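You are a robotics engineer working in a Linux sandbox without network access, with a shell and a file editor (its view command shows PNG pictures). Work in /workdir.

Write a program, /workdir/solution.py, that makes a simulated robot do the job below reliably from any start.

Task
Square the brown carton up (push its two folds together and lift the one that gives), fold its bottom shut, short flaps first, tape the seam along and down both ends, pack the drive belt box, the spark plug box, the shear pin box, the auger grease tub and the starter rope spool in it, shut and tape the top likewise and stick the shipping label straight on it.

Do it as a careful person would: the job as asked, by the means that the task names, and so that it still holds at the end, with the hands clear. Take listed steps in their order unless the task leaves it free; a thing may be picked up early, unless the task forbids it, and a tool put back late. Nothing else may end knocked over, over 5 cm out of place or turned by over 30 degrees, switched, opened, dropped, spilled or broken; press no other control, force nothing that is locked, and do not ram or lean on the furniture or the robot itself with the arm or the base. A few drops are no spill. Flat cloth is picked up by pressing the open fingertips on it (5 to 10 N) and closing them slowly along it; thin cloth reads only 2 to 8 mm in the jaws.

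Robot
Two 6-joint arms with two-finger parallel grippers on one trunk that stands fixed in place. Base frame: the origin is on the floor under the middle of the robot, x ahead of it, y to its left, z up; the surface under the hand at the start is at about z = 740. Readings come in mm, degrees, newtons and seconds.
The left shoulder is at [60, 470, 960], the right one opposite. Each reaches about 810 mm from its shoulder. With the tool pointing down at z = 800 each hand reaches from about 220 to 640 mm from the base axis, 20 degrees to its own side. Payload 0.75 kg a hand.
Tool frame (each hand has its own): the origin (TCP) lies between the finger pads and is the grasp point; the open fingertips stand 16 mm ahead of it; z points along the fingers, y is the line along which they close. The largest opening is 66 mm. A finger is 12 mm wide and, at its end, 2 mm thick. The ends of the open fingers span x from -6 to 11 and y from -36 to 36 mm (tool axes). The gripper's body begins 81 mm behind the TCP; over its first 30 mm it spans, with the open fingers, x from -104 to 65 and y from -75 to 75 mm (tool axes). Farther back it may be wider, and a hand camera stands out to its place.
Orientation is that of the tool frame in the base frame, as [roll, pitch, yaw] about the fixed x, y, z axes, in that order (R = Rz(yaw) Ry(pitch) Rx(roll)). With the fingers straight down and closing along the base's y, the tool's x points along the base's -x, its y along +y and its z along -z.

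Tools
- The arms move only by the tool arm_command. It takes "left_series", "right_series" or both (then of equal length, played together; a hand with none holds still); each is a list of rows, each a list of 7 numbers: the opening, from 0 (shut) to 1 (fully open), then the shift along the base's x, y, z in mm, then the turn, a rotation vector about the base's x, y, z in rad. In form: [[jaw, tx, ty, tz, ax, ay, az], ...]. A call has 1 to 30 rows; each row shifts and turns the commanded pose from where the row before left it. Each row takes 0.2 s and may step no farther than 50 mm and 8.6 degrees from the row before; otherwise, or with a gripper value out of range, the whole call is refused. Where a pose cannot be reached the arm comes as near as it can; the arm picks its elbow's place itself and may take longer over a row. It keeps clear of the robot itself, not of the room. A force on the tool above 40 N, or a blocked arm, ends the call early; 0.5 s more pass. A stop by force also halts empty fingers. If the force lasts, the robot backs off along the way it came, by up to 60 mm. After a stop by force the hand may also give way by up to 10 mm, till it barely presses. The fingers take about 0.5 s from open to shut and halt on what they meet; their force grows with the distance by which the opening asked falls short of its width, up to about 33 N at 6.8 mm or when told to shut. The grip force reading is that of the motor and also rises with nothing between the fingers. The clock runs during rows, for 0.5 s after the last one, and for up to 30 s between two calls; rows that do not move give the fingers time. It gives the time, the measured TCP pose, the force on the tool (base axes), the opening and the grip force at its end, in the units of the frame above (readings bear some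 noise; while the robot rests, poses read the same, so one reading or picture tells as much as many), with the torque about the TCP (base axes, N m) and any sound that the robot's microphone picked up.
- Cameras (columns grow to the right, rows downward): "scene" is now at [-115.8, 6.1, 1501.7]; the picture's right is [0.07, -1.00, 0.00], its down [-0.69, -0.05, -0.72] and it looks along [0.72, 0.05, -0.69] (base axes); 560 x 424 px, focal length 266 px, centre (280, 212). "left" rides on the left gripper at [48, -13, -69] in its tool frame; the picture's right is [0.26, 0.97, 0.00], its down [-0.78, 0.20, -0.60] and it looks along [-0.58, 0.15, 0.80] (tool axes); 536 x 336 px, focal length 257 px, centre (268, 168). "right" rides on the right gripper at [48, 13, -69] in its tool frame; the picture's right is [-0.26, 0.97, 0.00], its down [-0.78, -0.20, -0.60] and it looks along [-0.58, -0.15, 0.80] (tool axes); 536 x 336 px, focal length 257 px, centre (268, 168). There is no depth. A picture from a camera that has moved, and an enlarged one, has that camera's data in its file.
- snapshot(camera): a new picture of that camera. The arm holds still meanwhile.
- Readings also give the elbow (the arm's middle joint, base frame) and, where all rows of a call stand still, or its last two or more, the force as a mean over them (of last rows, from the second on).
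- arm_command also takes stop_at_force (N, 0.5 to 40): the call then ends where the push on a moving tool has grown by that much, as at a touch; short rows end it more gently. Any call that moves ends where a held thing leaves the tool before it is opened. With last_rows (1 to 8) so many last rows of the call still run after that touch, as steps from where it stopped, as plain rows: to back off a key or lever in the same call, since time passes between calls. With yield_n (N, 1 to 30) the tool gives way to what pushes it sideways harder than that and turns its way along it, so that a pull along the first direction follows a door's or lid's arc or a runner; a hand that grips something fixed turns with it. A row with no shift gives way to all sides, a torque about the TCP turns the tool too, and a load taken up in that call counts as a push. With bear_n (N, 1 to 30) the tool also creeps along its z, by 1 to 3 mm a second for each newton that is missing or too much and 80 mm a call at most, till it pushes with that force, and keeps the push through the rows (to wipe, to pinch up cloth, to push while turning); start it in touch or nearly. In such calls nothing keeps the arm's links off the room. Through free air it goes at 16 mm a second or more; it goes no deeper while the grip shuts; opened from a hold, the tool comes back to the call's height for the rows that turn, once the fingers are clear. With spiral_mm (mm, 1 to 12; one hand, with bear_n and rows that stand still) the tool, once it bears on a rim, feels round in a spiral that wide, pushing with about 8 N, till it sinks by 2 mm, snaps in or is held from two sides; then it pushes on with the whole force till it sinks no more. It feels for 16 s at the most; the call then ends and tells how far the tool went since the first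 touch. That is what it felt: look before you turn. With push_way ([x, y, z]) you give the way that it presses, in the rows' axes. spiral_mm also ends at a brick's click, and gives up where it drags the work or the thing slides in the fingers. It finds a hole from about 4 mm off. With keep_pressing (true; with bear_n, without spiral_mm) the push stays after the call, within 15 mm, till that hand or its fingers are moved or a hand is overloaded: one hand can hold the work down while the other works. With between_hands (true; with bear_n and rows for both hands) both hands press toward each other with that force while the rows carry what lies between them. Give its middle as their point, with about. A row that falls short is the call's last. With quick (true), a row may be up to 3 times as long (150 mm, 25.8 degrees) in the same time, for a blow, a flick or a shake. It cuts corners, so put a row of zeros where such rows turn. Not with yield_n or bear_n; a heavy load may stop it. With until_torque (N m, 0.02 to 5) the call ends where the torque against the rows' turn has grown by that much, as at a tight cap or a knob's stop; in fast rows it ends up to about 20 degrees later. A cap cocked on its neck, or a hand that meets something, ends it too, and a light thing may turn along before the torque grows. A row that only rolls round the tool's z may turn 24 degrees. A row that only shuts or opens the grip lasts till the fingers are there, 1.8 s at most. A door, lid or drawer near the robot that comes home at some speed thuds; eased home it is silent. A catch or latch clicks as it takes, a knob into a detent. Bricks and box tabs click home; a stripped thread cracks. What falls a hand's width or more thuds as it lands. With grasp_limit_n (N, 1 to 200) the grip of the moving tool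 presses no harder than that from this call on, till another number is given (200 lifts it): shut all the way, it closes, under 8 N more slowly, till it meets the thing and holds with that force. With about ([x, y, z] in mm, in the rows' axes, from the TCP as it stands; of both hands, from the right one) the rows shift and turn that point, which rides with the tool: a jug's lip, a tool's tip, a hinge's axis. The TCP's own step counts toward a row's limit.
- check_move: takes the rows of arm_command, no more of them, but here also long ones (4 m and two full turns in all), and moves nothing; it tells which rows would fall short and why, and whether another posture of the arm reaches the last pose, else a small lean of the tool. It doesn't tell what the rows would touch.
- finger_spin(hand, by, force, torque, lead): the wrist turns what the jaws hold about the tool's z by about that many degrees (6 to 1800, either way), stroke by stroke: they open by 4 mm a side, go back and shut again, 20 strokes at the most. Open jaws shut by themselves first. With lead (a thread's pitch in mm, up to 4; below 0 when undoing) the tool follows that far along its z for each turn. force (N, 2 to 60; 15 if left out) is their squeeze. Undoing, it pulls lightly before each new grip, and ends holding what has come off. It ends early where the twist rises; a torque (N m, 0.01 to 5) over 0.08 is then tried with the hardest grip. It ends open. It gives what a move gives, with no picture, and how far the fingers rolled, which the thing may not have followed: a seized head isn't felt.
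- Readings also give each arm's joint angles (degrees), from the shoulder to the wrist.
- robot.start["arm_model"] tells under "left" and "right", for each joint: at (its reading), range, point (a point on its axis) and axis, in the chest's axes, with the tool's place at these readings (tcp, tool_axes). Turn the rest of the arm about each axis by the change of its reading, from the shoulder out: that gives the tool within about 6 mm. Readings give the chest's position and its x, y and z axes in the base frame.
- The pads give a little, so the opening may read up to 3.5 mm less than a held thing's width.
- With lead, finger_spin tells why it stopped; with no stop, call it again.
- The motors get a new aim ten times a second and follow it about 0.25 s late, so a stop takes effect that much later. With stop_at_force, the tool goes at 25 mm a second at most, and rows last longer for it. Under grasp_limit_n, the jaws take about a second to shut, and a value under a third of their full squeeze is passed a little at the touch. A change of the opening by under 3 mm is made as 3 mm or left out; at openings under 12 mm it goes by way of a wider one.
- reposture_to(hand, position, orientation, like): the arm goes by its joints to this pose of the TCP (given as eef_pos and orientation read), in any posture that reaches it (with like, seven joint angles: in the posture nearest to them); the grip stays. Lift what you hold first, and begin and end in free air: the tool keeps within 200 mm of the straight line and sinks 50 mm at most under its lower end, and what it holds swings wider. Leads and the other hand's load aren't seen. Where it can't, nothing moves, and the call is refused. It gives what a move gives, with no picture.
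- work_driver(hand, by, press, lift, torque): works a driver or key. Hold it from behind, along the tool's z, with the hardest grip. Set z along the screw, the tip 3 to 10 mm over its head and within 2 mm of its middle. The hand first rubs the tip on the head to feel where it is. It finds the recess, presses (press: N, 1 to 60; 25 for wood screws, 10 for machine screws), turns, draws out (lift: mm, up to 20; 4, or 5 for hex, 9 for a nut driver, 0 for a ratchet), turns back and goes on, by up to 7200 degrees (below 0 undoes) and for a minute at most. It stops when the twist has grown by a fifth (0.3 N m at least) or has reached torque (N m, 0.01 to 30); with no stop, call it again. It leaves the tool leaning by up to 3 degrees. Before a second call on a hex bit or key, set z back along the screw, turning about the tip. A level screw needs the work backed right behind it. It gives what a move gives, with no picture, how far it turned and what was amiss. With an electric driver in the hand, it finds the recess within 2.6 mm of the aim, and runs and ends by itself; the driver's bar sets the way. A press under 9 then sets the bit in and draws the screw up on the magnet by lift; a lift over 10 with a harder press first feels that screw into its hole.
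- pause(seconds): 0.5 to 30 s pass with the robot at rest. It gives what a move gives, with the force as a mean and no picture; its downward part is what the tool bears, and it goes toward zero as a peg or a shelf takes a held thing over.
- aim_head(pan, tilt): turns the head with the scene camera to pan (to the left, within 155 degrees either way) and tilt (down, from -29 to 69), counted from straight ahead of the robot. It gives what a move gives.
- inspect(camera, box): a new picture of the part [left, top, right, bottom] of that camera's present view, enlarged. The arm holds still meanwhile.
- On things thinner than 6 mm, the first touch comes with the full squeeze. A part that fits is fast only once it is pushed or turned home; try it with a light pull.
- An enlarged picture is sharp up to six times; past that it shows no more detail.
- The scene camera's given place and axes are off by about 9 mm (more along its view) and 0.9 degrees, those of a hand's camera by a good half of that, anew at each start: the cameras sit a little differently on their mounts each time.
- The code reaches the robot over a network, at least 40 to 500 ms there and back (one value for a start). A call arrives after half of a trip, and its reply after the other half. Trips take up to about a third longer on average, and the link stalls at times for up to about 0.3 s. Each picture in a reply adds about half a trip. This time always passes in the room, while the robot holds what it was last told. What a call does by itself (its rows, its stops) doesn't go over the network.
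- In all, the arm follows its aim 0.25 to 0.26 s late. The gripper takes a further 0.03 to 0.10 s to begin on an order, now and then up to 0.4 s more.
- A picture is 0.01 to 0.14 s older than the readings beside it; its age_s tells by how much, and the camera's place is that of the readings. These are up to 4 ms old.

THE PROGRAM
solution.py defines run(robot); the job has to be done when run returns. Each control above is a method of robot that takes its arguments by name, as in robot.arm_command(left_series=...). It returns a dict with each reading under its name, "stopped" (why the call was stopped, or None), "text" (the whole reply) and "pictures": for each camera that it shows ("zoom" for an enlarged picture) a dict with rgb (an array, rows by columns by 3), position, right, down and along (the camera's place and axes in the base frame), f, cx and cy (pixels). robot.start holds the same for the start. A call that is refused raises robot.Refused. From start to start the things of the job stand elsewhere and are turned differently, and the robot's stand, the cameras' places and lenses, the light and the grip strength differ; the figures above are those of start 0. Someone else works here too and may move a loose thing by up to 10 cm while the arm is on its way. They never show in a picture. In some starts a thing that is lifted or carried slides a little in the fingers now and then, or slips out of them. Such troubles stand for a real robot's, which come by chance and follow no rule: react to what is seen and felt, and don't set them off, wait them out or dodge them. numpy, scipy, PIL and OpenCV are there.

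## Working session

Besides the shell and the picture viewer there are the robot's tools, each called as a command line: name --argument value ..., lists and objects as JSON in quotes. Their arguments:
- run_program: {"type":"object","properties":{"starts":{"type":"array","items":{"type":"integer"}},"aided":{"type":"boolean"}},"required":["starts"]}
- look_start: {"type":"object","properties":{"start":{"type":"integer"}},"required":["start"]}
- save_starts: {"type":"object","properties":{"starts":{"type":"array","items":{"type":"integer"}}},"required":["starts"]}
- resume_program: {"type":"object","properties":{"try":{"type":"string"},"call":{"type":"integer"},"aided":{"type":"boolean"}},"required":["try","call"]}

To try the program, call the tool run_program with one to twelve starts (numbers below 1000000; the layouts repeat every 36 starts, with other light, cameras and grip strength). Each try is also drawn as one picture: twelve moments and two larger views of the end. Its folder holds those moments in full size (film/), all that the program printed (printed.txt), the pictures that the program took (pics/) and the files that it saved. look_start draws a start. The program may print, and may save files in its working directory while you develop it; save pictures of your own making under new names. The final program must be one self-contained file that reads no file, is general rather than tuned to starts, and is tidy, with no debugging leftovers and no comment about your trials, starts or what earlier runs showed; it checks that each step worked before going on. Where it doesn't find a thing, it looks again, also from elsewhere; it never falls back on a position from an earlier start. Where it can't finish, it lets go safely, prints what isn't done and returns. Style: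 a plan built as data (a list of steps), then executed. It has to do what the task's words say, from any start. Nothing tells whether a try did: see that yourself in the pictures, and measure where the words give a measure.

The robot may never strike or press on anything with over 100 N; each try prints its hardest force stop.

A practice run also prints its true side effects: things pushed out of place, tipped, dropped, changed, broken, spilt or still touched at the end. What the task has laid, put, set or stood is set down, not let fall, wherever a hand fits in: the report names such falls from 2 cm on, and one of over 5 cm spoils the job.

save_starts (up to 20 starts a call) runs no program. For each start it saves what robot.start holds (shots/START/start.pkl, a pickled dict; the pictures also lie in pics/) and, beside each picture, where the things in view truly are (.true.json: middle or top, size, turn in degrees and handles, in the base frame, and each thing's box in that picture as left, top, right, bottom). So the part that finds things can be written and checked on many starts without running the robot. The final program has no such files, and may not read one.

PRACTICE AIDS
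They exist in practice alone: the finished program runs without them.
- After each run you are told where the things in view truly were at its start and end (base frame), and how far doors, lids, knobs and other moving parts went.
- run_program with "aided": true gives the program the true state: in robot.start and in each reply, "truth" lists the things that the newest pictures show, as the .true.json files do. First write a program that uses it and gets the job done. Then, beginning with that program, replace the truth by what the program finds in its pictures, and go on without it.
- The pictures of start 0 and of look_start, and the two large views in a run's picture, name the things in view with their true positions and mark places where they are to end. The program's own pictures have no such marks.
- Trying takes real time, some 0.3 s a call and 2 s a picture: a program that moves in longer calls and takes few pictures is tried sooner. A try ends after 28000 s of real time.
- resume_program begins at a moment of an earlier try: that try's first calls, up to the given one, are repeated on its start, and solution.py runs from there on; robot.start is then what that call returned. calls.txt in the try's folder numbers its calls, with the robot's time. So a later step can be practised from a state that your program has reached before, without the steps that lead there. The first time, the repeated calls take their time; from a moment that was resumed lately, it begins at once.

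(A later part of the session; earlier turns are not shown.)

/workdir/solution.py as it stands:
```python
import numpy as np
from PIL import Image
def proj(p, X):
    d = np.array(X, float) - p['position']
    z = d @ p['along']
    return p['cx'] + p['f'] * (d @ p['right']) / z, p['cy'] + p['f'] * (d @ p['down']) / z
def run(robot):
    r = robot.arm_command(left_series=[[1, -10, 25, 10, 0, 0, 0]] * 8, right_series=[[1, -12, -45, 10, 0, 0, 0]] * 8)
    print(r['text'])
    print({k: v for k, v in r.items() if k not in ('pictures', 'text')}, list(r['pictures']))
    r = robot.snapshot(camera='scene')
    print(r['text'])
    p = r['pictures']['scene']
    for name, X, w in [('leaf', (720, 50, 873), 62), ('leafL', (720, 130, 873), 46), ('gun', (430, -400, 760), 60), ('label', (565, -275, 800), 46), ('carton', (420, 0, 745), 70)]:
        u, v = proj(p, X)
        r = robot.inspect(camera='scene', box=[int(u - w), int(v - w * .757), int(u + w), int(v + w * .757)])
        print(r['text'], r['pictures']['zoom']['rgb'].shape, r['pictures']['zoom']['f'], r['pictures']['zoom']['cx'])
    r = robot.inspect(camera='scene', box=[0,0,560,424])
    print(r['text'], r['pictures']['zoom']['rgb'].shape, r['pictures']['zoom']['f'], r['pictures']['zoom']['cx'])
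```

run_program --starts '[0]' --aided true

```text
start 0: the program ran to its end; ended at 4 s after 8 calls; force stops 0; side effects: none; picture: runs/003_start0/film.png
truly, at the start (base frame, mm): brown carton middle [420.0, 70.0, 742.0], turned -90.0 degrees; drive belt box middle [434.0, 257.0, 753.0], turned -105.0 degrees; brown carton inside top [375.0, 70.0, 818.0], turned -90.0 degrees; spark plug box middle [329.0, 259.0, 752.0], turned 2.0 degrees; shear pin box middle [340.0, 403.0, 754.0], turned -39.0 degrees; auger grease tub middle [611.0, 201.0, 758.0], turned -91.0 degrees; starter rope spool middle [482.0, 389.0, 755.0], turned 95.0 degrees; shipping label middle [565.0, -275.0, 815.0], turned -90.0 degrees; brown carton back bottom flap middle [331.0, -80.0, 751.0], turned to 0.0 degrees (shut 90.0, open 0.0); brown carton back wall middle [420.0, -80.0, 751.0], turned to 178.0 degrees (shut 90.0, open 0.0); brown carton front bottom flap middle [331.0, 70.0, 742.0], turned to 0.0 degrees (shut 90.0, open 0.0); brown carton left bottom flap middle [335.0, 105.0, 748.0], turned to 0.0 degrees (shut 90.0, open 0.0); brown carton left wall middle [420.0, 105.0, 748.0], turned to 2.0 degrees (shut 90.0, open 0.0); brown carton back top flap middle [509.0, -80.0, 751.0], turned to 0.0 degrees (shut 90.0, open 0.0); brown carton front top flap middle [509.0, 70.0, 742.0], turned to 0.0 degrees (shut 90.0, open 0.0); brown carton left top flap middle [505.0, 105.0, 748.0], turned to 0.0 degrees (shut 90.0, open 0.0)
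truly, at the end (base frame, mm): brown carton middle [420.0, 70.0, 742.0], turned -90.0 degrees; drive belt box middle [434.0, 257.0, 753.0], turned -105.0 degrees; brown carton inside top [375.0, 70.0, 818.0], turned -90.0 degrees; spark plug box middle [329.0, 259.0, 752.0], turned 2.0 degrees; shear pin box middle [340.0, 403.0, 754.0], turned -39.0 degrees; auger grease tub middle [611.0, 201.0, 758.0], turned -91.0 degrees; starter rope spool middle [482.0, 389.0, 755.0], turned 95.0 degrees; shipping label middle [565.0, -275.0, 815.0], turned -90.0 degrees; red tape gun middle [424.0, -416.0, 769.0], turned 10.0 degrees; brown carton right bottom flap middle [335.0, -115.0, 744.0], turned to -0.0 degrees (shut 90.0, open 0.0)
truly, parts that move: brown carton back bottom flap turns from 90 (shut) to 0 (open) degrees: 0 at the start, 0 to 0 on the way, 0 at the end; brown carton back wall turns from 90 (shut) to 0 (open) degrees: 178 at the start, 178 to 178 on the way, 178 at the end; brown carton front bottom flap turns from 90 (shut) to 0 (open) degrees: 0 at the start, 0 to 0 on the way, 0 at the end; brown carton left bottom flap turns from 90 (shut) to 0 (open) degrees: 0 at the start, 0 to 0 on the way, 0 at the end; brown carton left wall turns from 90 (shut) to 0 (open) degrees: 2 at the start, 2 to 2 on the way, 2 at the end; brown carton back top flap turns from 90 (shut) to 0 (open) degrees: 0 at the start, 0 to 0 on the way, 0 at the end; brown carton front top flap turns from 90 (shut) to 0 (open) degrees: 0 at the start, 0 to 0 on the way, 0 at the end; brown carton left top flap turns from 90 (shut) to 0 (open) degrees: 0 at the start, 0 to 0 on the way, 0 at the end
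 -0.13, 0.0], 'left_width': 65.9, 'left_finger_force': 0.0, 'left_joint angles': [-9.2, -21.7, 0.0, 107.2, 0.2, 95.8, -9.4], 'left_elbow': [5.0, 461.1, 1261.0], 'right_eef_pos': [259.9, -388.0, 1080.2], 'right_orientation': [179.9, -0.3, -179.7], 'right_contact_force': [3.2, 1.1, 1.7], 'right_moment': [0.09, -0.19, 0.01], 'right_width': 65.9, 'right_finger_force': 0.1, 'right_joint angles': [22.1, -26.8, 0.0, 112.0, 0.2, 95.1, 21.8], 'right_elbow': [-16.0, -501.0, 1255.0], "left joints allow a turn about the tool's z of": [160.0, -180.0], "right joints allow a turn about the tool's z of": [150.0, -190.0], 'chest position': [-0.2, 0.0, 960.1], 'chest axes': [[1.0, 0.0, 0.0], [0.0, 1.0, 0.0], [0.0, 0.0, 1.0]], 'head pan, tilt': [3.8, 43.9], 'truth': [{'name': 'brown carton', 'centre': [420.0, 70.0, 742.0], 'size': [220.0, 101.0, 4.0], 'yaw': -90.0, 'tilt': 0, 'foot_top_z': [740.0, 743.0]}, {'name': 'drive belt box', 'centre': [434.0, 257.0, 753.0], 'size': [115.0, 48.0, 26.0], 'yaw': -105.0, 'tilt': 0, 'foot_top_z': [740.0, 766.0]}, {'name': 'brown carton inside', 'top': [375.0, 70.0, 818.0], 'size': [208.0, 138.0], 'yaw': -90.0}, {'name': 'spark plug box', 'centre': [329.0, 259.0, 752.0], 'size': [86.0, 26.0, 24.0], 'yaw': 2.0, 'tilt': 0, 'foot_top_z': [740.0, 764.0]}, {'name': 'shear pin box', 'centre': [340.0, 403.0, 754.0], 'size': [64.0, 42.0, 28.0], 'yaw': -39.0, 'tilt': 0, 'foot_top_z': [740.0, 768.0]}, {'name': 'auger grease tub', 'centre': [611.0, 201.0, 758.0], 'size': [49.0, 49.0, 36.0], 'yaw': -91.0, 'tilt': 0, 'foot_top_z': [740.0, 776.0]}, {'name': 'starter rope spool', 'centre': [482.0, 389.0, 755.0], 'size': [48.0, 48.0, 30.0], 'yaw': 95.0, 'tilt': 0, 'foot_top_z': [740.0, 770.0]}, {'name': 'shipping label', 'centre': [565.0, -275.0, 815.0], 'size': [76.0,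 114.0, 0.0], 'yaw': -90.0, 'tilt': 0, 'foot_top_z': [814.0, 816.0]}, {'name': 'red tape gun', 'centre': [424.0, -416.0, 769.0], 'size': [307.0, 125.0, 58.0], 'yaw': 10.0, 'tilt': 0, 'foot_top_z': [740.0, 798.0], 'handles': [[335.0, -449.0, 769.0]]}]} []
taken
4.51 times; it has an f, cx and cy of its own (424, 560, 3) 1200.6 271.0
6.06 times; it has an f, cx and cy of its own (424, 560, 3) 1612.3 389.0
4.66 times; it has an f, cx and cy of its own (424, 560, 3) 1240.2 -335.0
6.09 times; it has an f, cx and cy of its own (424, 560, 3) 1620.2 -261.7
4.00 times; it has an f, cx and cy of its own (424, 560, 3) 1064.7 232.0
1.00 times; it has an f, cx and cy of its own (424, 560, 3) 266.2 280.0
```

```bash
cd /workdir; ls -R runs | head -60; head -c 2500 runs/003_start0/printed.txt; cat runs/003_start0/calls.txt
```

```text
runs:
003_start0

runs/003_start0:
calls.txt
film
film.png
pics
printed.txt
solution.py

runs/003_start0/film:
00_0s.png
01_0s.png
02_0s.png
03_2s.png
04_2s.png
05_2s.png
06_2s.png
07_2s.png
08_2s.png
09_4s.png
10_4s.png
11_4s.png

runs/003_start0/pics:
000_left.json
000_left.png
000_right.json
000_right.png
000_scene.json
000_scene.png
002_scene.json
002_scene.png
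003_zoom.json
003_zoom.png
004_zoom.json
004_zoom.png
005_zoom.json
005_zoom.png
006_zoom.json
006_zoom.png
007_zoom.json
007_zoom.png
008_zoom.json
008_zoom.png
clock: 2.2
left_eef_pos: [296.0, 507.6, 1084.6]
left_orientation: [-179.6, -1.2, 179.8]
left_contact_force: [0.8, -0.6, -2.8]
left_moment: [0.05, -0.13, 0.0]
left_width: 65.9
left_finger_force: 0.0
left_joint angles: [-9.2, -21.7, 0.0, 107.2, 0.2, 95.8, -9.4]
left_elbow: [5.0, 461.1, 1261.0]
right_eef_pos: [259.9, -388.0, 1080.2]
right_orientation: [179.9, -0.3, -179.7]
right_contact_force: [3.2, 1.1, 1.7]
right_moment: [0.09, -0.19, 0.01]
right_width: 65.9
right_finger_force: 0.1
right_joint angles: [22.1, -26.8, 0.0, 112.0, 0.2, 95.1, 21.8]
right_elbow: [-16.0, -501.0, 1255.0]
left joints allow a turn about the tool's z of: [160.0, -180.0]
right joints allow a turn about the tool's z of: [150.0, -190.0]
chest position: [-0.2, 0.0, 960.1]
chest axes: [[1.0, 0.0, 0.0], [0.0, 1.0, 0.0], [0.0, 0.0, 1.0]]
head pan, tilt: [3.8, 43.9]
{'stopped': None, 'clock': 2.2, 'left_eef_pos': [296.0, 507.6, 1084.6], 'left_orientation': [-179.6, -1.2, 179.8], 'left_contact_force': [0.8, -0.6, -2.8], 'left_moment': [0.05, -0.13, 0.0], 'left_width': 65.9, 'left_finger_force': 0.0, 'left_joint angles': [-9.2, -21.7, 0.0, 107.2, 0.2, 95.8, -9.4], 'left_elbow': [5.0, 461.1, 1261.0], 'right_eef_pos': [259.9, -388.0, 1080.2], 'right_orientation': [179.9, -0.3, -179.7], 'right_contact_force': [3.2, 1.1, 1.7], 'right_moment': [0.09, -0.19, 0.01], 'right_width': 65.9, 'right_finger_force': 0.1, 'right_joint angles': [22.1, -26.8, 0.0, 112.0, 0.2, 95.1, 21.8], 'right_elbow': [-16.0, -501.0, 1255.0], "left joints allow a turn about the tool's z of": [160.0, -180.0], "right joints allow a turn about the tool's z of": [150.0, -190.0], 'chest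 position': [-0.2, 0.0, 960.1], 'chest axes': [[1.0, 0.0, 0.0], [0.0, 1.0, 0.0], [0.0, 0.0, 1.0]], 'head pan, tilt': [3.8, 43.9], 'truth': [{'name': 'brown carton', 'centre': [420.0, 70.0, 742.0], 'size': [220.0, 101.0, 4.0], 'yaw': -90.0, 'tilt': 0, 'foot_top_z': [740.0, 743.0]}, {'name': 'drive belt box', 'centre': [434.0, 257.0, 753.0], 'size': [115.0, 48.0, 26.0], 'yaw': -105.0, 'tilt': 0, 'foot_top_z': [740.0, 766.0]}, {'name': 'brown carton inside', 'top': [375.0, 70.0, 818.0], 'size': [208.0, 138.0], 'yaw': -90.0}, {'name': 'spark plug box', 'centre': [329.0, 259.0, 752.0], 'size': [86.0, 26.0, 24.0], 'yaw': 2.0, 'tilt': 0, 'foot_top_z': [740.0, 764.0]}, {'name': 'shear pin box', 'centre': [340.0, 403.0, 754.0], 'size': [64.0, 42.0, 28.0], 'yaw': -39.0, 'tilt': 0, 'foot_top_z': [740.0, 768.0]}, {'name': 'auger grease tub', 'centre': [611.0, 201 2.2 s arm_command
2 2.4 s snapshot
3 2.7 s inspect
4 3.0 s inspect
5 3.2 s inspect
6 3.5 s inspect
7 3.8 s inspect
8 4.1 s inspect
```

View /workdir/runs/003_start0/film.png

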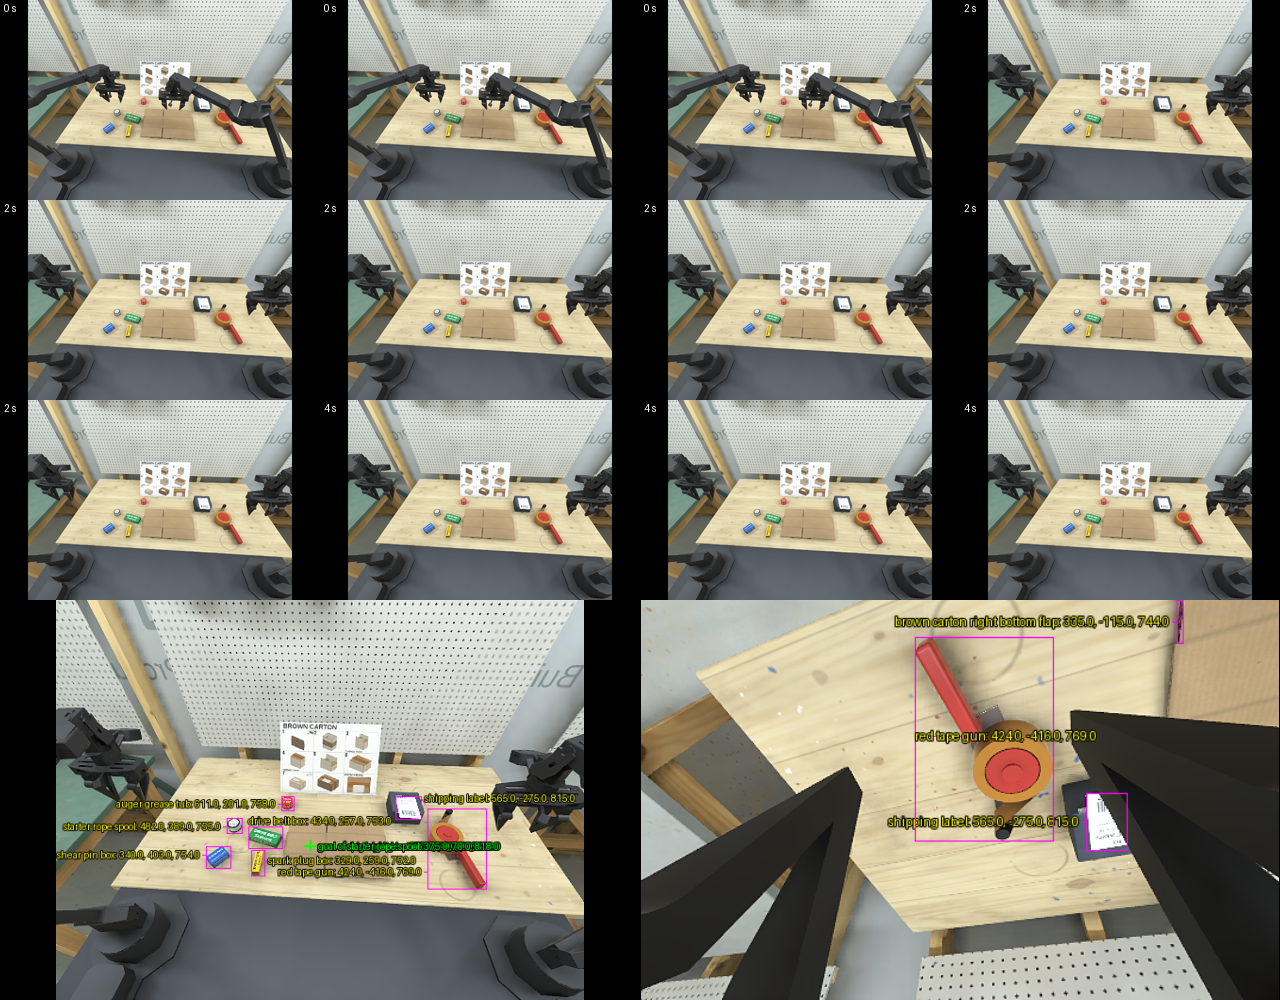

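```bash
cd /workdir; cat > mont.py <<'EOF'
import sys
from PIL import Image, ImageDraw
def mont(files, out, cols=3, scale=1.0):
    ims=[Image.open(f).convert('RGB') for f in files]
    w=int(max(i.width for i in ims)*scale); h=int(max(i.height for i in ims)*scale)
    rows=(len(ims)+cols-1)//cols
    W=Image.new('RGB',(w*cols,h*rows))
    for k,(i,f) in enumerate(zip(ims,files)):
        i=i.resize((int(i.width*scale),int(i.height*scale)),Image.LANCZOS)
        ImageDraw.Draw(i).text((3,3),'/'.join(f.split('/')[-3:]),fill=(255,255,0))
        W.paste(i,(w*(k%cols),h*(k//cols)))
    W.save(out)
if __name__=='__main__':
    mont(sys.argv[4:],sys.argv[1],int(sys.argv[2]),float(sys.argv[3]))
EOF
python3 mont.py v/a.png 2 1.6 runs/003_start0/pics/00[3-6]_zoom.png
```

```text
(no output)
```

View /workdir/v/a.png

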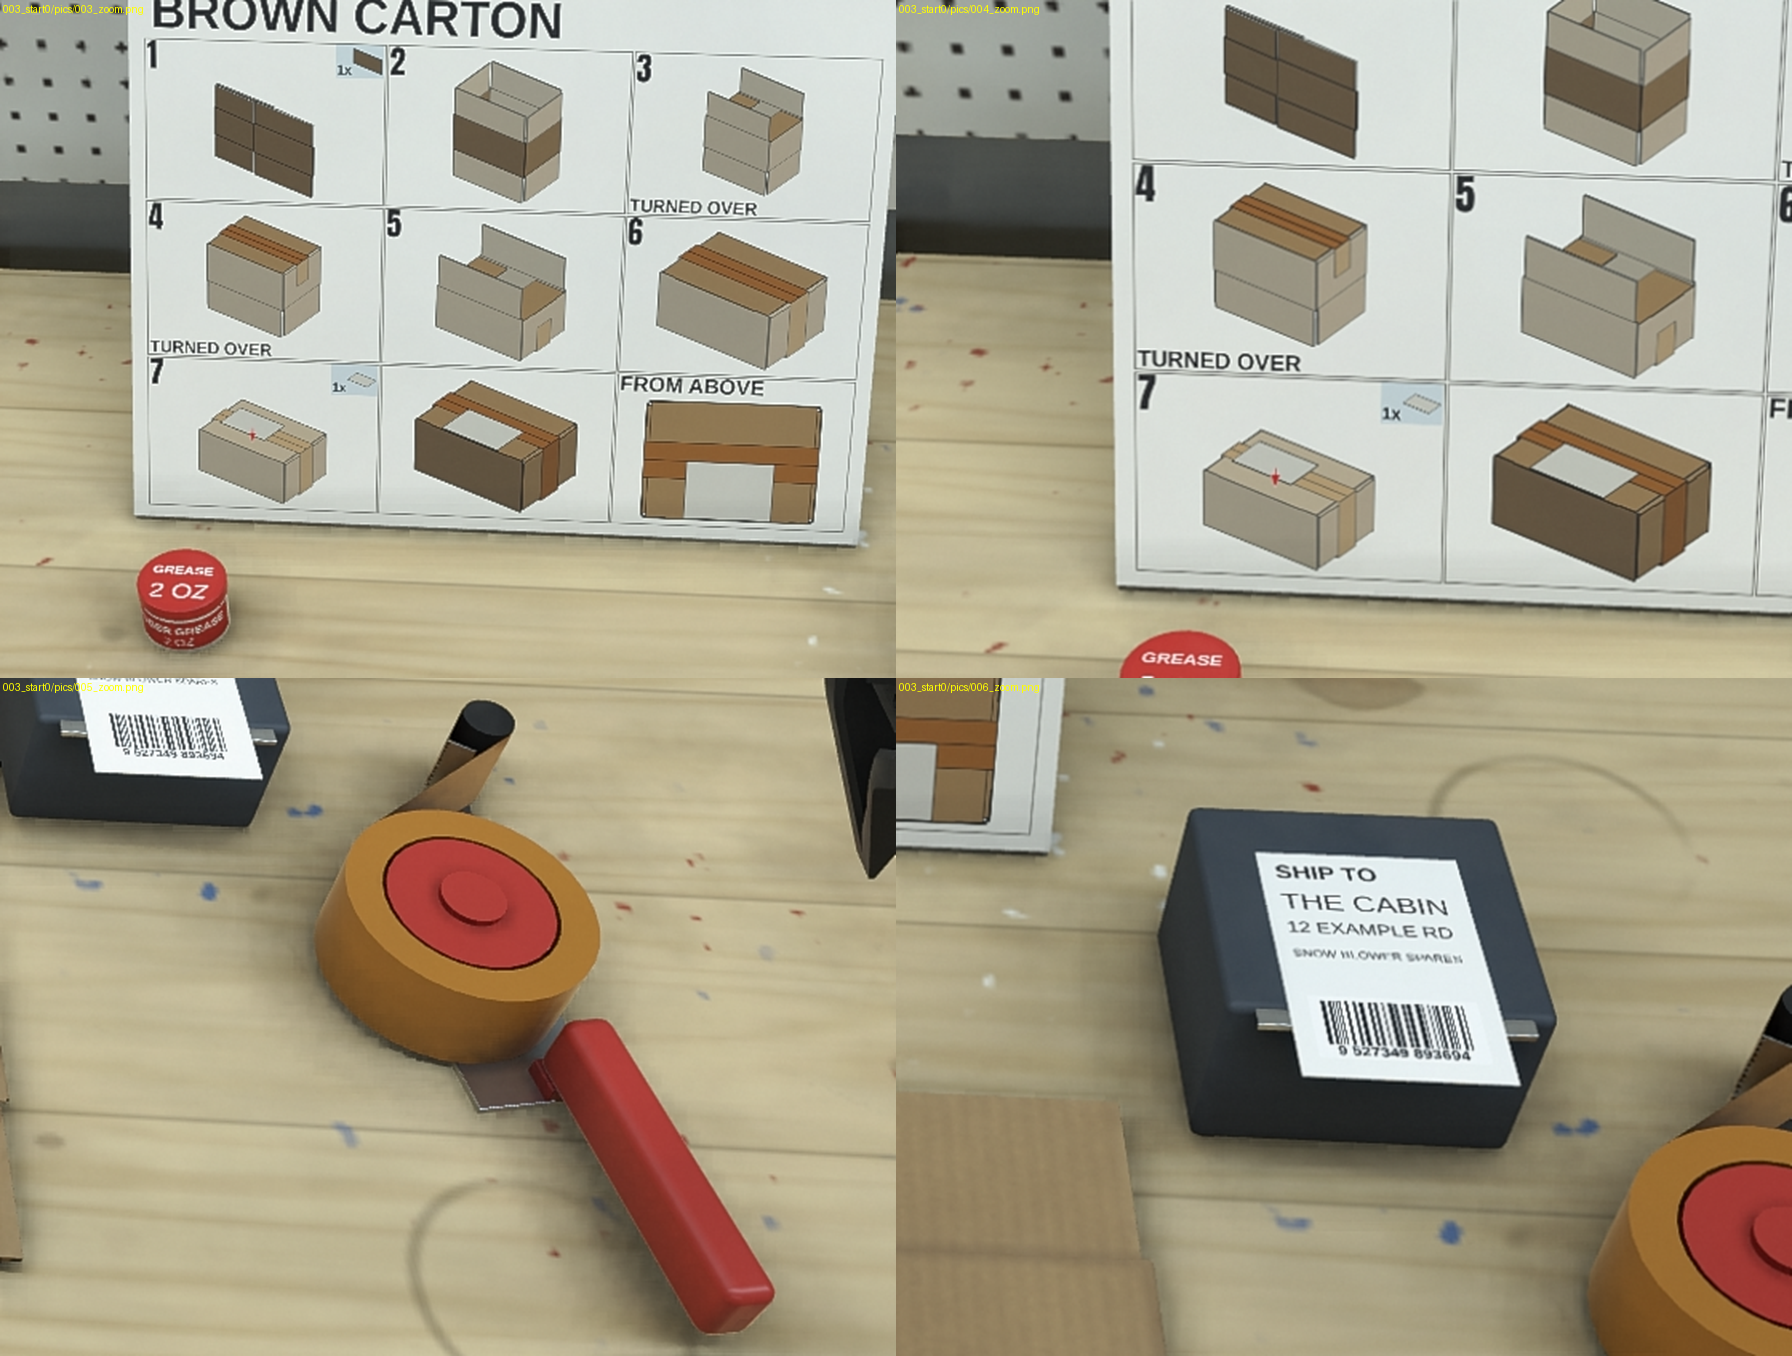

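```bash
cd /workdir; mkdir -p src; cat > src/x0.py <<'EOF'
import numpy as np, time
from scipy.spatial.transform import Rotation as Rot
np.set_printoptions(precision=1, suppress=True)
def proj(p, X):
    d = np.array(X, float) - p['position']
    z = d @ p['along']
    return p['cx'] + p['f'] * (d @ p['right']) / z, p['cy'] + p['f'] * (d @ p['down']) / z
def frame(z, y):
    z = np.array(z, float); z /= np.linalg.norm(z)
    y = np.array(y, float); y -= z * (y @ z); y /= np.linalg.norm(y)
    return np.column_stack([np.cross(y, z), y, z])
class B:
    def __init__(s, robot):
        s.r = robot; s.last = robot.start
        s.cmd = {h: s.pose(h) for h in ('left', 'right')}
        s.jaw = {'left': 1, 'right': 1}
    def pose(s, h):
        return np.array(s.last[h + '_eef_pos']), Rot.from_euler('xyz', s.last[h + '_orientation'], degrees=True).as_matrix()
    def go(s, h, p=None, R=None, jaw=None, step=30, **kw):
        p0, R0 = s.cmd[h]
        p = p0 if p is None else np.array(p, float); R = R0 if R is None else R
        if jaw is not None: s.jaw[h] = jaw
        rv = Rot.from_matrix(R @ R0.T).as_rotvec()
        n = max(1, int(np.ceil(max(np.linalg.norm(p - p0) / step, np.degrees(np.linalg.norm(rv)) / 8))))
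        rows = [[s.jaw[h], *((p - p0) / n), *(rv / n)]] * n
        rows = [[float(v) for v in r] for r in rows]
        for i in range(0, n, 30):
            s.last = s.r.arm_command(**{h + '_series': rows[i:i + 30]}, **kw)
        s.cmd[h] = (p, R)
        pm, Rm = s.pose(h)
        print(h, 'cmd', p, 'err', pm - p, np.degrees(Rot.from_matrix(Rm @ R.T).as_rotvec()), 'F', s.last[h + '_contact_force'], s.last['stopped'], s.last[h + '_joint angles'])
    def zoom(s, X, w, cam='scene'):
        p = s.r.snapshot(camera=cam)['pictures'][cam]
        u, v = proj(p, X); H, W = p['rgb'].shape[:2]
        return s.r.inspect(camera=cam, box=[int(u - w), int(v - w * H / W), int(u + w), int(v + w * H / W)])
def run(robot):
    b = B(robot)
    for i in range(3): b.go('right')
    b.go('right', [352, -32, 900])
    for i in range(3): b.go('right')
    b.go('right', [452, -32, 900])
    for i in range(3): b.go('right')
    b.go('right', [454, -32, 900])
    b.go('right', [456, -32, 900])
    b.go('right', [458, -32, 900])
    b.go('right', [460, -32, 900])
    b.go('right', [460, -32, 905])
    b.go('right', [460, -32, 910])
    b.go('right', [460, -32, 915])
    b.go('right', [460, -32, 920])
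    b.go('right', [400, -32, 1000], frame([0, 0, -1], [1, 0, 0]))
    b.zoom([400, -32, 1100], 70)
    b.go('right', [400, -32, 1000], frame([0, 0, -1], [0, 1, 0]))
    b.zoom([400, -32, 1100], 70)
    b.go('right', [400, -420, 950])
    b.go('right', [470, -400, 860])
    robot.snapshot(camera='right')
    b.go('right', [500, -330, 830], frame([0, 0, -1], [1, 0, 0]))
    robot.snapshot(camera='right')
    b.go('right', [500, -400, 950], frame([0, 0, -1], [0, 1, 0]))
    b.go('right', [490, -450, 830], frame([0, 0, -1], [-1, 0, 0]))
    robot.snapshot(camera='right')
    b.go('right', [500, -400, 950], frame([0, 0, -1], [0, 1, 0]))
    b.go('right', [500, -400, 880], frame([-.5, 0, -1], [0, 1, 0]))
    robot.snapshot(camera='right')
EOF
cp src/x0.py solution.py
```

```text
(no output)
```

run_program --starts '[0]'

```text
start 0: the program ran to its end; ended at 45 s after 36 calls; force stops 0; side effects: none; picture: runs/004_start0/film.png
truly, at the start (base frame, mm): brown carton middle [420.0, 70.0, 742.0], turned -90.0 degrees; drive belt box middle [434.0, 257.0, 753.0], turned -105.0 degrees; brown carton inside top [375.0, 70.0, 818.0], turned -90.0 degrees; spark plug box middle [329.0, 259.0, 752.0], turned 2.0 degrees; shear pin box middle [340.0, 403.0, 754.0], turned -39.0 degrees; auger grease tub middle [611.0, 201.0, 758.0], turned -91.0 degrees; starter rope spool middle [482.0, 389.0, 755.0], turned 95.0 degrees; shipping label middle [565.0, -275.0, 815.0], turned -90.0 degrees; brown carton back bottom flap middle [331.0, -80.0, 751.0], turned to 0.0 degrees (shut 90.0, open 0.0); brown carton back wall middle [420.0, -80.0, 751.0], turned to 178.0 degrees (shut 90.0, open 0.0); brown carton front bottom flap middle [331.0,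 70.0, 742.0], turned to 0.0 degrees (shut 90.0, open 0.0); brown carton left bottom flap middle [335.0, 105.0, 748.0], turned to 0.0 degrees (shut 90.0, open 0.0); brown carton left wall middle [420.0, 105.0, 748.0], turned to 2.0 degrees (shut 90.0, open 0.0); brown carton back top flap middle [509.0, -80.0, 751.0], turned to 0.0 degrees (shut 90.0, open 0.0); brown carton front top flap middle [509.0, 70.0, 742.0], turned to 0.0 degrees (shut 90.0, open 0.0); brown carton left top flap middle [505.0, 105.0, 748.0], turned to 0.0 degrees (shut 90.0, open 0.0)
truly, at the end (base frame, mm): brown carton middle [420.0, 70.0, 742.0], turned -90.0 degrees; drive belt box middle [434.0, 257.0, 753.0], turned -105.0 degrees; brown carton inside top [375.0, 70.0, 818.0], turned -90.0 degrees; spark plug box middle [329.0, 259.0, 752.0], turned 2.0 degrees; shear pin box middle [340.0, 403.0, 754.0], turned -39.0 degrees; auger grease tub middle [611.0, 201.0, 758.0], turned -91.0 degrees; starter rope spool middle [482.0, 389.0, 755.0], turned 95.0 degrees; shipping label middle [565.0, -275.0, 815.0], turned -90.0 degrees; red tape gun middle [424.0, -416.0, 769.0], turned 10.0 degrees; label feeder middle [591.0, -275.0, 777.0], turned -90.0 degrees; brown carton left bottom flap middle [335.0, 105.0, 748.0], turned to 0.0 degrees (shut 90.0, open 0.0); brown carton left wall middle [420.0, 105.0, 748.0], turned to 2.0 degrees (shut 90.0, open 0.0); brown carton back top flap middle [509.0, -80.0, 751.0], turned to 0.0 degrees (shut 90.0, open 0.0); brown carton back wall middle [420.0, -80.0, 751.0], turned to 178.0 degrees (shut 90.0, open 0.0); brown carton left top flap middle [505.0, 105.0, 748.0], turned to 0.0 degrees (shut 90.0, open 0.0); brown carton front bottom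 flap middle [331.0, 70.0, 742.0], turned to 0.0 degrees (shut 90.0, open 0.0)
truly, parts that move: brown carton back bottom flap turns from 90 (shut) to 0 (open) degrees: 0 at the start, 0 to 0 on the way, 0 at the end; brown carton back wall turns from 90 (shut) to 0 (open) degrees: 178 at the start, 178 to 178 on the way, 178 at the end; brown carton front bottom flap turns from 90 (shut) to 0 (open) degrees: 0 at the start, 0 to 0 on the way, 0 at the end; brown carton left bottom flap turns from 90 (shut) to 0 (open) degrees: 0 at the start, 0 to 0 on the way, 0 at the end; brown carton left wall turns from 90 (shut) to 0 (open) degrees: 2 at the start, 2 to 2 on the way, 2 at the end; brown carton back top flap turns from 90 (shut) to 0 (open) degrees: 0 at the start, 0 to 0 on the way, 0 at the end; brown carton front top flap turns from 90 (shut) to 0 (open) degrees: 0 at the start, 0 to 0 on the way, 0 at the end; brown carton left top flap turns from 90 (shut) to 0 (open) degrees: 0 at the start, 0 to 0 on the way, 0 at the end
[-2.3  1.3  2.5] [ 0.4 -0.2 -0. ] F [-2.4, -2.0, 0.3] None [48.4, 64.1, 0.0, 13.5, 0.2, 102.9, 48.2]
right cmd [452. -32. 900.] err [-2.2  1.3  2.5] [ 0.4 -0.2 -0. ] F [-1.9, -2.6, 1.2] None [48.4, 64.1, 0.0, 13.4, 0.2, 102.9, 48.2]
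right cmd [454. -32. 900.] err [-3.2  0.1  2.3] [ 0.3 -0.2 -0. ] F [-0.2, -0.1, 0.7] None [48.2, 64.0, 0.0, 13.6, 0.2, 102.9, 48.1]
right cmd [456. -32. 900.] err [-3.9 -0.8  2.2] [ 0.4 -0.2 -0. ] F [0.4, 0.0, 0.7] None [48.1, 64.1, 0.0, 13.6, 0.2, 102.8, 48.0]
right cmd [458. -32. 900.] err [-5.6 -0.9  2.1] [ 0.4 -0.3 -0. ] F [-0.2, 0.4, 1.1] None [48.0, 64.0, 0.0, 13.6, 0.2, 102.7, 47.9]
right cmd [460. -32. 900.] err [-6.8 -0.9  1.1] [ 0.4 -0.3 -0. ] F [1.0, 2.0, 1.4] None [48.0, 64.0, 0.0, 14.0, 0.2, 102.4, 47.9]
right cmd [460. -32. 905.] err [-6.5 -1.3 -4.2] [ 0.4 -0.3 -0. ] F [-0.4, -0.6, 0.3] None [47.9, 64.0, 0.0, 13.9, 0.2, 102.4, 47.8]
right cmd [460. -32. 910.] err [-7.2 -2.2 -9.3] [ 0.2  0.  -0. ] F [-1.2, -0.8, -0.5] None [47.9, 64.2, 0.0, 13.5, 0.2, 103.0, 47.8]
right cmd [460. -32. 915.] err [ -7.7  -2.7 -13.7] [-0.   0.1  0. ] F [-1.6, -1.0, -1.1] None [47.9, 64.3, 0.0, 13.3, 0.2, 103.3, 47.8]
right cmd [460. -32. 920.] err [ -8.5  -3.8 -17.4] [-0.2  0.3  0. ] F [-0.8, -1.0, -0.5] None [47.9, 64.5, 0.0, 12.6, 0.2, 104.1, 47.8]
right cmd [ 400.  -32. 1000.] err [ -3.4  -3.9 -28.4] [-3.7  0.6  0.2] F [0.4, 0.7, -3.1] None [52.8, 49.8, 0.0, 28.2, -1.8, 105.3, 142.2]
right cmd [ 400.  -32. 1000.] err [ -6.4  -1.  -23.9] [-1.   0.7 -0.3] F [3.4, 5.8, 0.2] None [52.6, 46.4, 0.0, 33.6, 0.0, 101.2, 52.9]
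right cmd [ 400. -420.  950.] err [-5.7 -1.6 -7.3] [1.  0.8 0.1] F [5.7, 0.3, 0.6] None [7.6, 0.8, 0.0, 112.0, 1.2, 67.9, 7.0]
right cmd [ 470. -400.  860.] err [-10.2  -6.7   0.8] [1.1 0.2 0.1] F [-4.2, -0.9, 1.0] None [8.4, 18.9, 0.0, 104.3, 1.3, 56.9, 7.6]
right cmd [ 500. -330.  830.] err [-10.2  -6.2  -2. ] [-1.3 -0.6  0.1] F [-6.5, -2.5, 0.2] None [17.9, 29.3, 0.0, 94.0, -1.6, 56.5, 108.6]
right cmd [ 500. -400.  950.] err [ -8.6  -1.5 -18.4] [ 1.1  1.6 -0.3] F [-1.4, 0.2, -3.3] None [8.4, 19.5, 0.0, 88.3, 1.4, 73.7, 8.2]
right cmd [ 490. -450.  830.] err [-5.  -0.4  2.6] [ 1.3  2.  -0.1] F [1.9, 0.9, 1.2] None [2.0, 26.2, 0.0, 98.6, 1.5, 57.2, -88.8]
right cmd [ 500. -400.  950.] err [ -8.6  -3.8 -17.8] [1.1 1.7 0.4] F [-0.3, -1.2, -3.5] None [8.1, 19.4, 0.0, 88.3, 1.4, 73.9, 7.3]
right cmd [ 500. -400.  880.] err [-9.9 -2.  -1.8] [ 1.1 -0.6 -0.4] F [-8.3, -0.8, -0.1] None [7.0, 39.6, 0.0, 68.9, 4.3, 97.2, 6.8]
```

```bash
cd /workdir; d=$(ls -d runs/* | tail -1); cat $d/printed.txt; ls $d/pics; python3 mont.py v/a.png 3 1.15 $(ls $d/pics/*zoom.png) $(ls $d/pics/*right.png | tail -4)
```

```text
right cmd [352.  -32.  990.3] err [0.1 0.1 0. ] [-0.   0.   0.1] F [-0.6, -0.7, -0.4] None [56.3, 37.9, 0.0, 46.4, 0.2, 96.6, 56.1]
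right cmd [352.  -32.  990.3] err [0.  0.1 0. ] [-0.   0.   0.1] F [-0.5, -0.2, -0.3] None [56.3, 37.9, 0.0, 46.4, 0.2, 96.6, 56.1]
right cmd [352.  -32.  990.3] err [0.  0.1 0. ] [-0.   0.   0.1] F [0.1, -0.8, -0.1] None [56.3, 37.9, 0.0, 46.4, 0.2, 96.6, 56.1]
right cmd [352. -32. 900.] err [-0.2  0.6  9.4] [ 0.6 -0.4  0.1] F [2.5, 1.3, 1.7] None [56.3, 38.0, 0.0, 61.7, 0.2, 80.5, 56.0]
right cmd [352. -32. 900.] err [-0.5  0.5  9. ] [ 0.5 -0.4  0.1] F [1.4, 1.9, 2.6] None [56.3, 38.0, 0.0, 61.8, 0.2, 80.4, 56.0]
right cmd [352. -32. 900.] err [-0.5  0.4  8.7] [ 0.5 -0.4  0.1] F [1.1, 1.7, 1.9] None [56.3, 38.0, 0.0, 61.9, 0.2, 80.3, 56.0]
right cmd [352. -32. 900.] err [-0.5  0.2  8.4] [ 0.5 -0.4  0.1] F [1.0, 2.0, 3.3] None [56.3, 38.0, 0.0, 61.9, 0.1, 80.3, 56.1]
right cmd [452. -32. 900.] err [-2.6  1.2  2.3] [ 0.3 -0.2 -0. ] F [-3.5, -2.8, 0.2] None [48.4, 63.5, 0.0, 14.7, 0.2, 102.3, 48.3]
right cmd [452. -32. 900.] err [-2.4  1.3  2.4] [ 0.3 -0.2 -0. ] F [-2.0, -2.3, 1.1] None [48.4, 64.1, 0.0, 13.5, 0.2, 102.9, 48.2]
right cmd [452. -32. 900.] err [-2.3  1.3  2.5] [ 0.4 -0.2 -0. ] F [-2.4, -2.0, 0.3] None [48.4, 64.1, 0.0, 13.5, 0.2, 102.9, 48.2]
right cmd [452. -32. 900.] err [-2.2  1.3  2.5] [ 0.4 -0.2 -0. ] F [-1.9, -2.6, 1.2] None [48.4, 64.1, 0.0, 13.4, 0.2, 102.9, 48.2]
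right cmd [454. -32. 900.] err [-3.2  0.1  2.3] [ 0.3 -0.2 -0. ] F [-0.2, -0.1, 0.7] None [48.2, 64.0, 0.0, 13.6, 0.2, 102.9, 48.1]
right cmd [456. -32. 900.] err [-3.9 -0.8  2.2] [ 0.4 -0.2 -0. ] F [0.4, 0.0, 0.7] None [48.1, 64.1, 0.0, 13.6, 0.2, 102.8, 48.0]
right cmd [458. -32. 900.] err [-5.6 -0.9  2.1] [ 0.4 -0.3 -0. ] F [-0.2, 0.4, 1.1] None [48.0, 64.0, 0.0, 13.6, 0.2, 102.7, 47.9]
right cmd [460. -32. 900.] err [-6.8 -0.9  1.1] [ 0.4 -0.3 -0. ] F [1.0, 2.0, 1.4] None [48.0, 64.0, 0.0, 14.0, 0.2, 102.4, 47.9]
right cmd [460. -32. 905.] err [-6.5 -1.3 -4.2] [ 0.4 -0.3 -0. ] F [-0.4, -0.6, 0.3] None [47.9, 64.0, 0.0, 13.9, 0.2, 102.4, 47.8]
right cmd [460. -32. 910.] err [-7.2 -2.2 -9.3] [ 0.2  0.  -0. ] F [-1.2, -0.8, -0.5] None [47.9, 64.2, 0.0, 13.5, 0.2, 103.0, 47.8]
right cmd [460. -32. 915.] err [ -7.7  -2.7 -13.7] [-0.   0.1  0. ] F [-1.6, -1.0, -1.1] None [47.9, 64.3, 0.0, 13.3, 0.2, 103.3, 47.8]
right cmd [460. -32. 920.] err [ -8.5  -3.8 -17.4] [-0.2  0.3  0. ] F [-0.8, -1.0, -0.5] None [47.9, 64.5, 0.0, 12.6, 0.2, 104.1, 47.8]
right cmd [ 400.  -32. 1000.] err [ -3.4  -3.9 -28.4] [-3.7  0.6  0.2] F [0.4, 0.7, -3.1] None [52.8, 49.8, 0.0, 28.2, -1.8, 105.3, 142.2]
right cmd [ 400.  -32. 1000.] err [ -6.4  -1.  -23.9] [-1.   0.7 -0.3] F [3.4, 5.8, 0.2] None [52.6, 46.4, 0.0, 33.6, 0.0, 101.2, 52.9]
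right cmd [ 400. -420.  950.] err [-5.7 -1.6 -7.3] [1.  0.8 0.1] F [5.7, 0.3, 0.6] None [7.6, 0.8, 0.0, 112.0, 1.2, 67.9, 7.0]
right cmd [ 470. -400.  860.] err [-10.2  -6.7   0.8] [1.1 0.2 0.1] F [-4.2, -0.9, 1.0] None [8.4, 18.9, 0.0, 104.3, 1.3, 56.9, 7.6]
right cmd [ 500. -330.  830.] err [-10.2  -6.2  -2. ] [-1.3 -0.6  0.1] F [-6.5, -2.5, 0.2] None [17.9, 29.3, 0.0, 94.0, -1.6, 56.5, 108.6]
right cmd [ 500. -400.  950.] err [ -8.6  -1.5 -18.4] [ 1.1  1.6 -0.3] F [-1.4, 0.2, -3.3] None [8.4, 19.5, 0.0, 88.3, 1.4, 73.7, 8.2]
right cmd [ 490. -450.  830.] err [-5.  -0.4  2.6] [ 1.3  2.  -0.1] F [1.9, 0.9, 1.2] None [2.0, 26.2, 0.0, 98.6, 1.5, 57.2, -88.8]
right cmd [ 500. -400.  950.] err [ -8.6  -3.8 -17.8] [1.1 1.7 0.4] F [-0.3, -1.2, -3.5] None [8.1, 19.4, 0.0, 88.3, 1.4, 73.9, 7.3]
right cmd [ 500. -400.  880.] err [-9.9 -2.  -1.8] [ 1.1 -0.6 -0.4] F [-8.3, -0.8, -0.1] None [7.0, 39.6, 0.0, 68.9, 4.3, 97.2, 6.8]
000_left.json
000_left.png
000_right.json
000_right.png
000_scene.json
000_scene.png
024_scene.json
024_scene.png
025_zoom.json
025_zoom.png
027_scene.json
027_scene.png
028_zoom.json
028_zoom.png
032_right.json
032_right.png
034_right.json
034_right.png
038_right.json
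038_right.png
042_right.json
042_right.png
```

View /workdir/v/a.png

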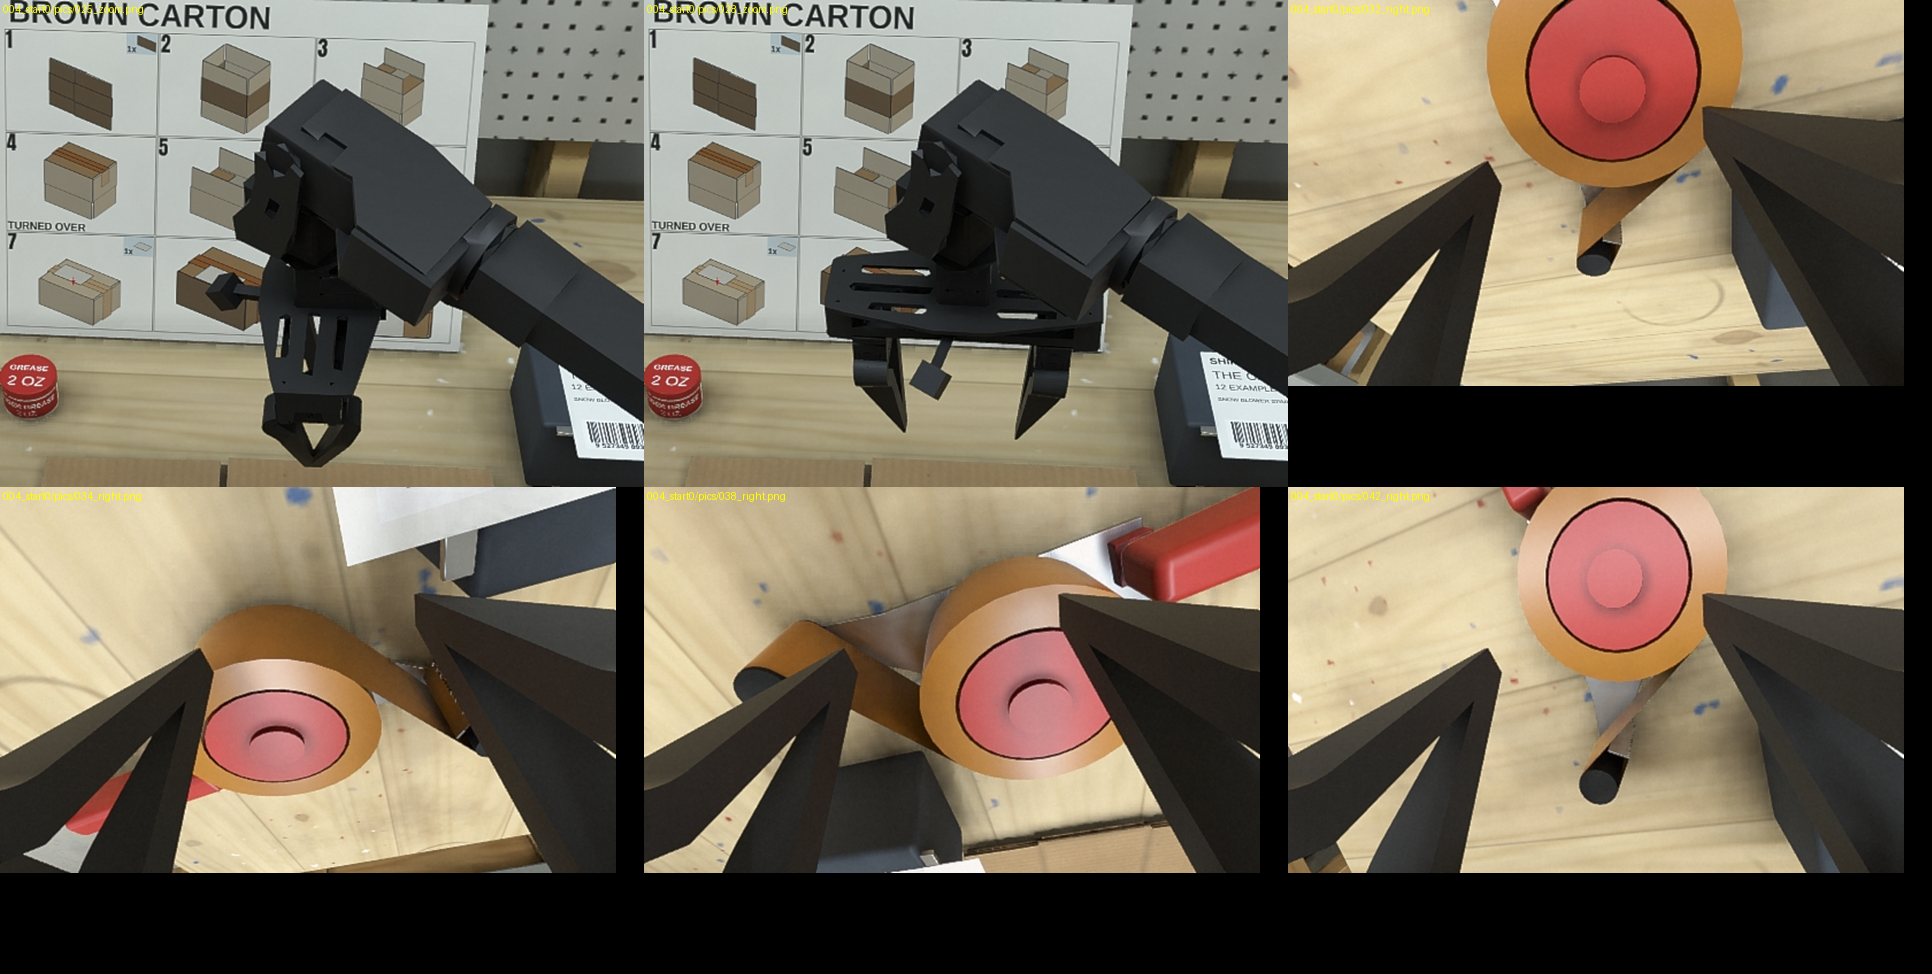

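```bash
cd /workdir; python3 - <<'EOF'
s=open('src/x0.py').read()
s=s[:s.index('def run(robot):')]
s=s.replace("print(h, 'cmd'","log(h, 'cmd'")
s+='''
def log(*a):
    with open('log.txt','a') as f: print(*a,file=f)
def run(robot):
    b = B(robot)
    b.go('right', [400, -420, 950])
    b.go('right', [560, -400, 880], frame([-.5, 0, -1], [0, 1, 0]))
    b.zoom([555,-395,770], 55, 'right')
    b.go('right', [500, -400, 950], frame([0, 0, -1], [0, 1, 0]))
    b.go('right', [530, -330, 840], frame([0, 0, -1], [1, 0, 0]))
    b.zoom([555,-395,770], 70, 'right')
    b.go('right', [500, -400, 950], frame([0, 0, -1], [0, 1, 0]))
    b.go('right', [530, -470, 830], frame([0, 0, -1], [-1, 0, 0]))
    b.zoom([555,-395,770], 70, 'right')
    b.go('right', [500, -400, 950], frame([0, 0, -1], [0, 1, 0]))
    b.go('right', [440, -410, 1020], frame([-.7, 0, -1], [0, 1, 0]))
    b.zoom([430,-410,770], 200, 'right')
    b.go('right', [400, -300, 950], frame([0, 0, -1], [0, 1, 0]))
    b.go('right', [470, -275, 815], frame([0.6, 0, -1], [0, 1, 0]))
    b.zoom([520,-275,815], 200, 'right')
    b.go('right', [400, -300, 950], frame([0, 0, -1], [0, 1, 0]))
    b.go('right', [250, -200, 900], frame([0, 0, -1], [0, 1, 0]))
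    b.go('right', [250, -190, 775], frame([0.5, 0, -1], [0, 1, 0]))
    b.zoom([300,-170,745], 120, 'right')
    b.go('right', [250, -200, 900], frame([0, 0, -1], [0, 1, 0]))
'''
open('solution.py','w').write(s)
EOF
```

```text
(no output)
```

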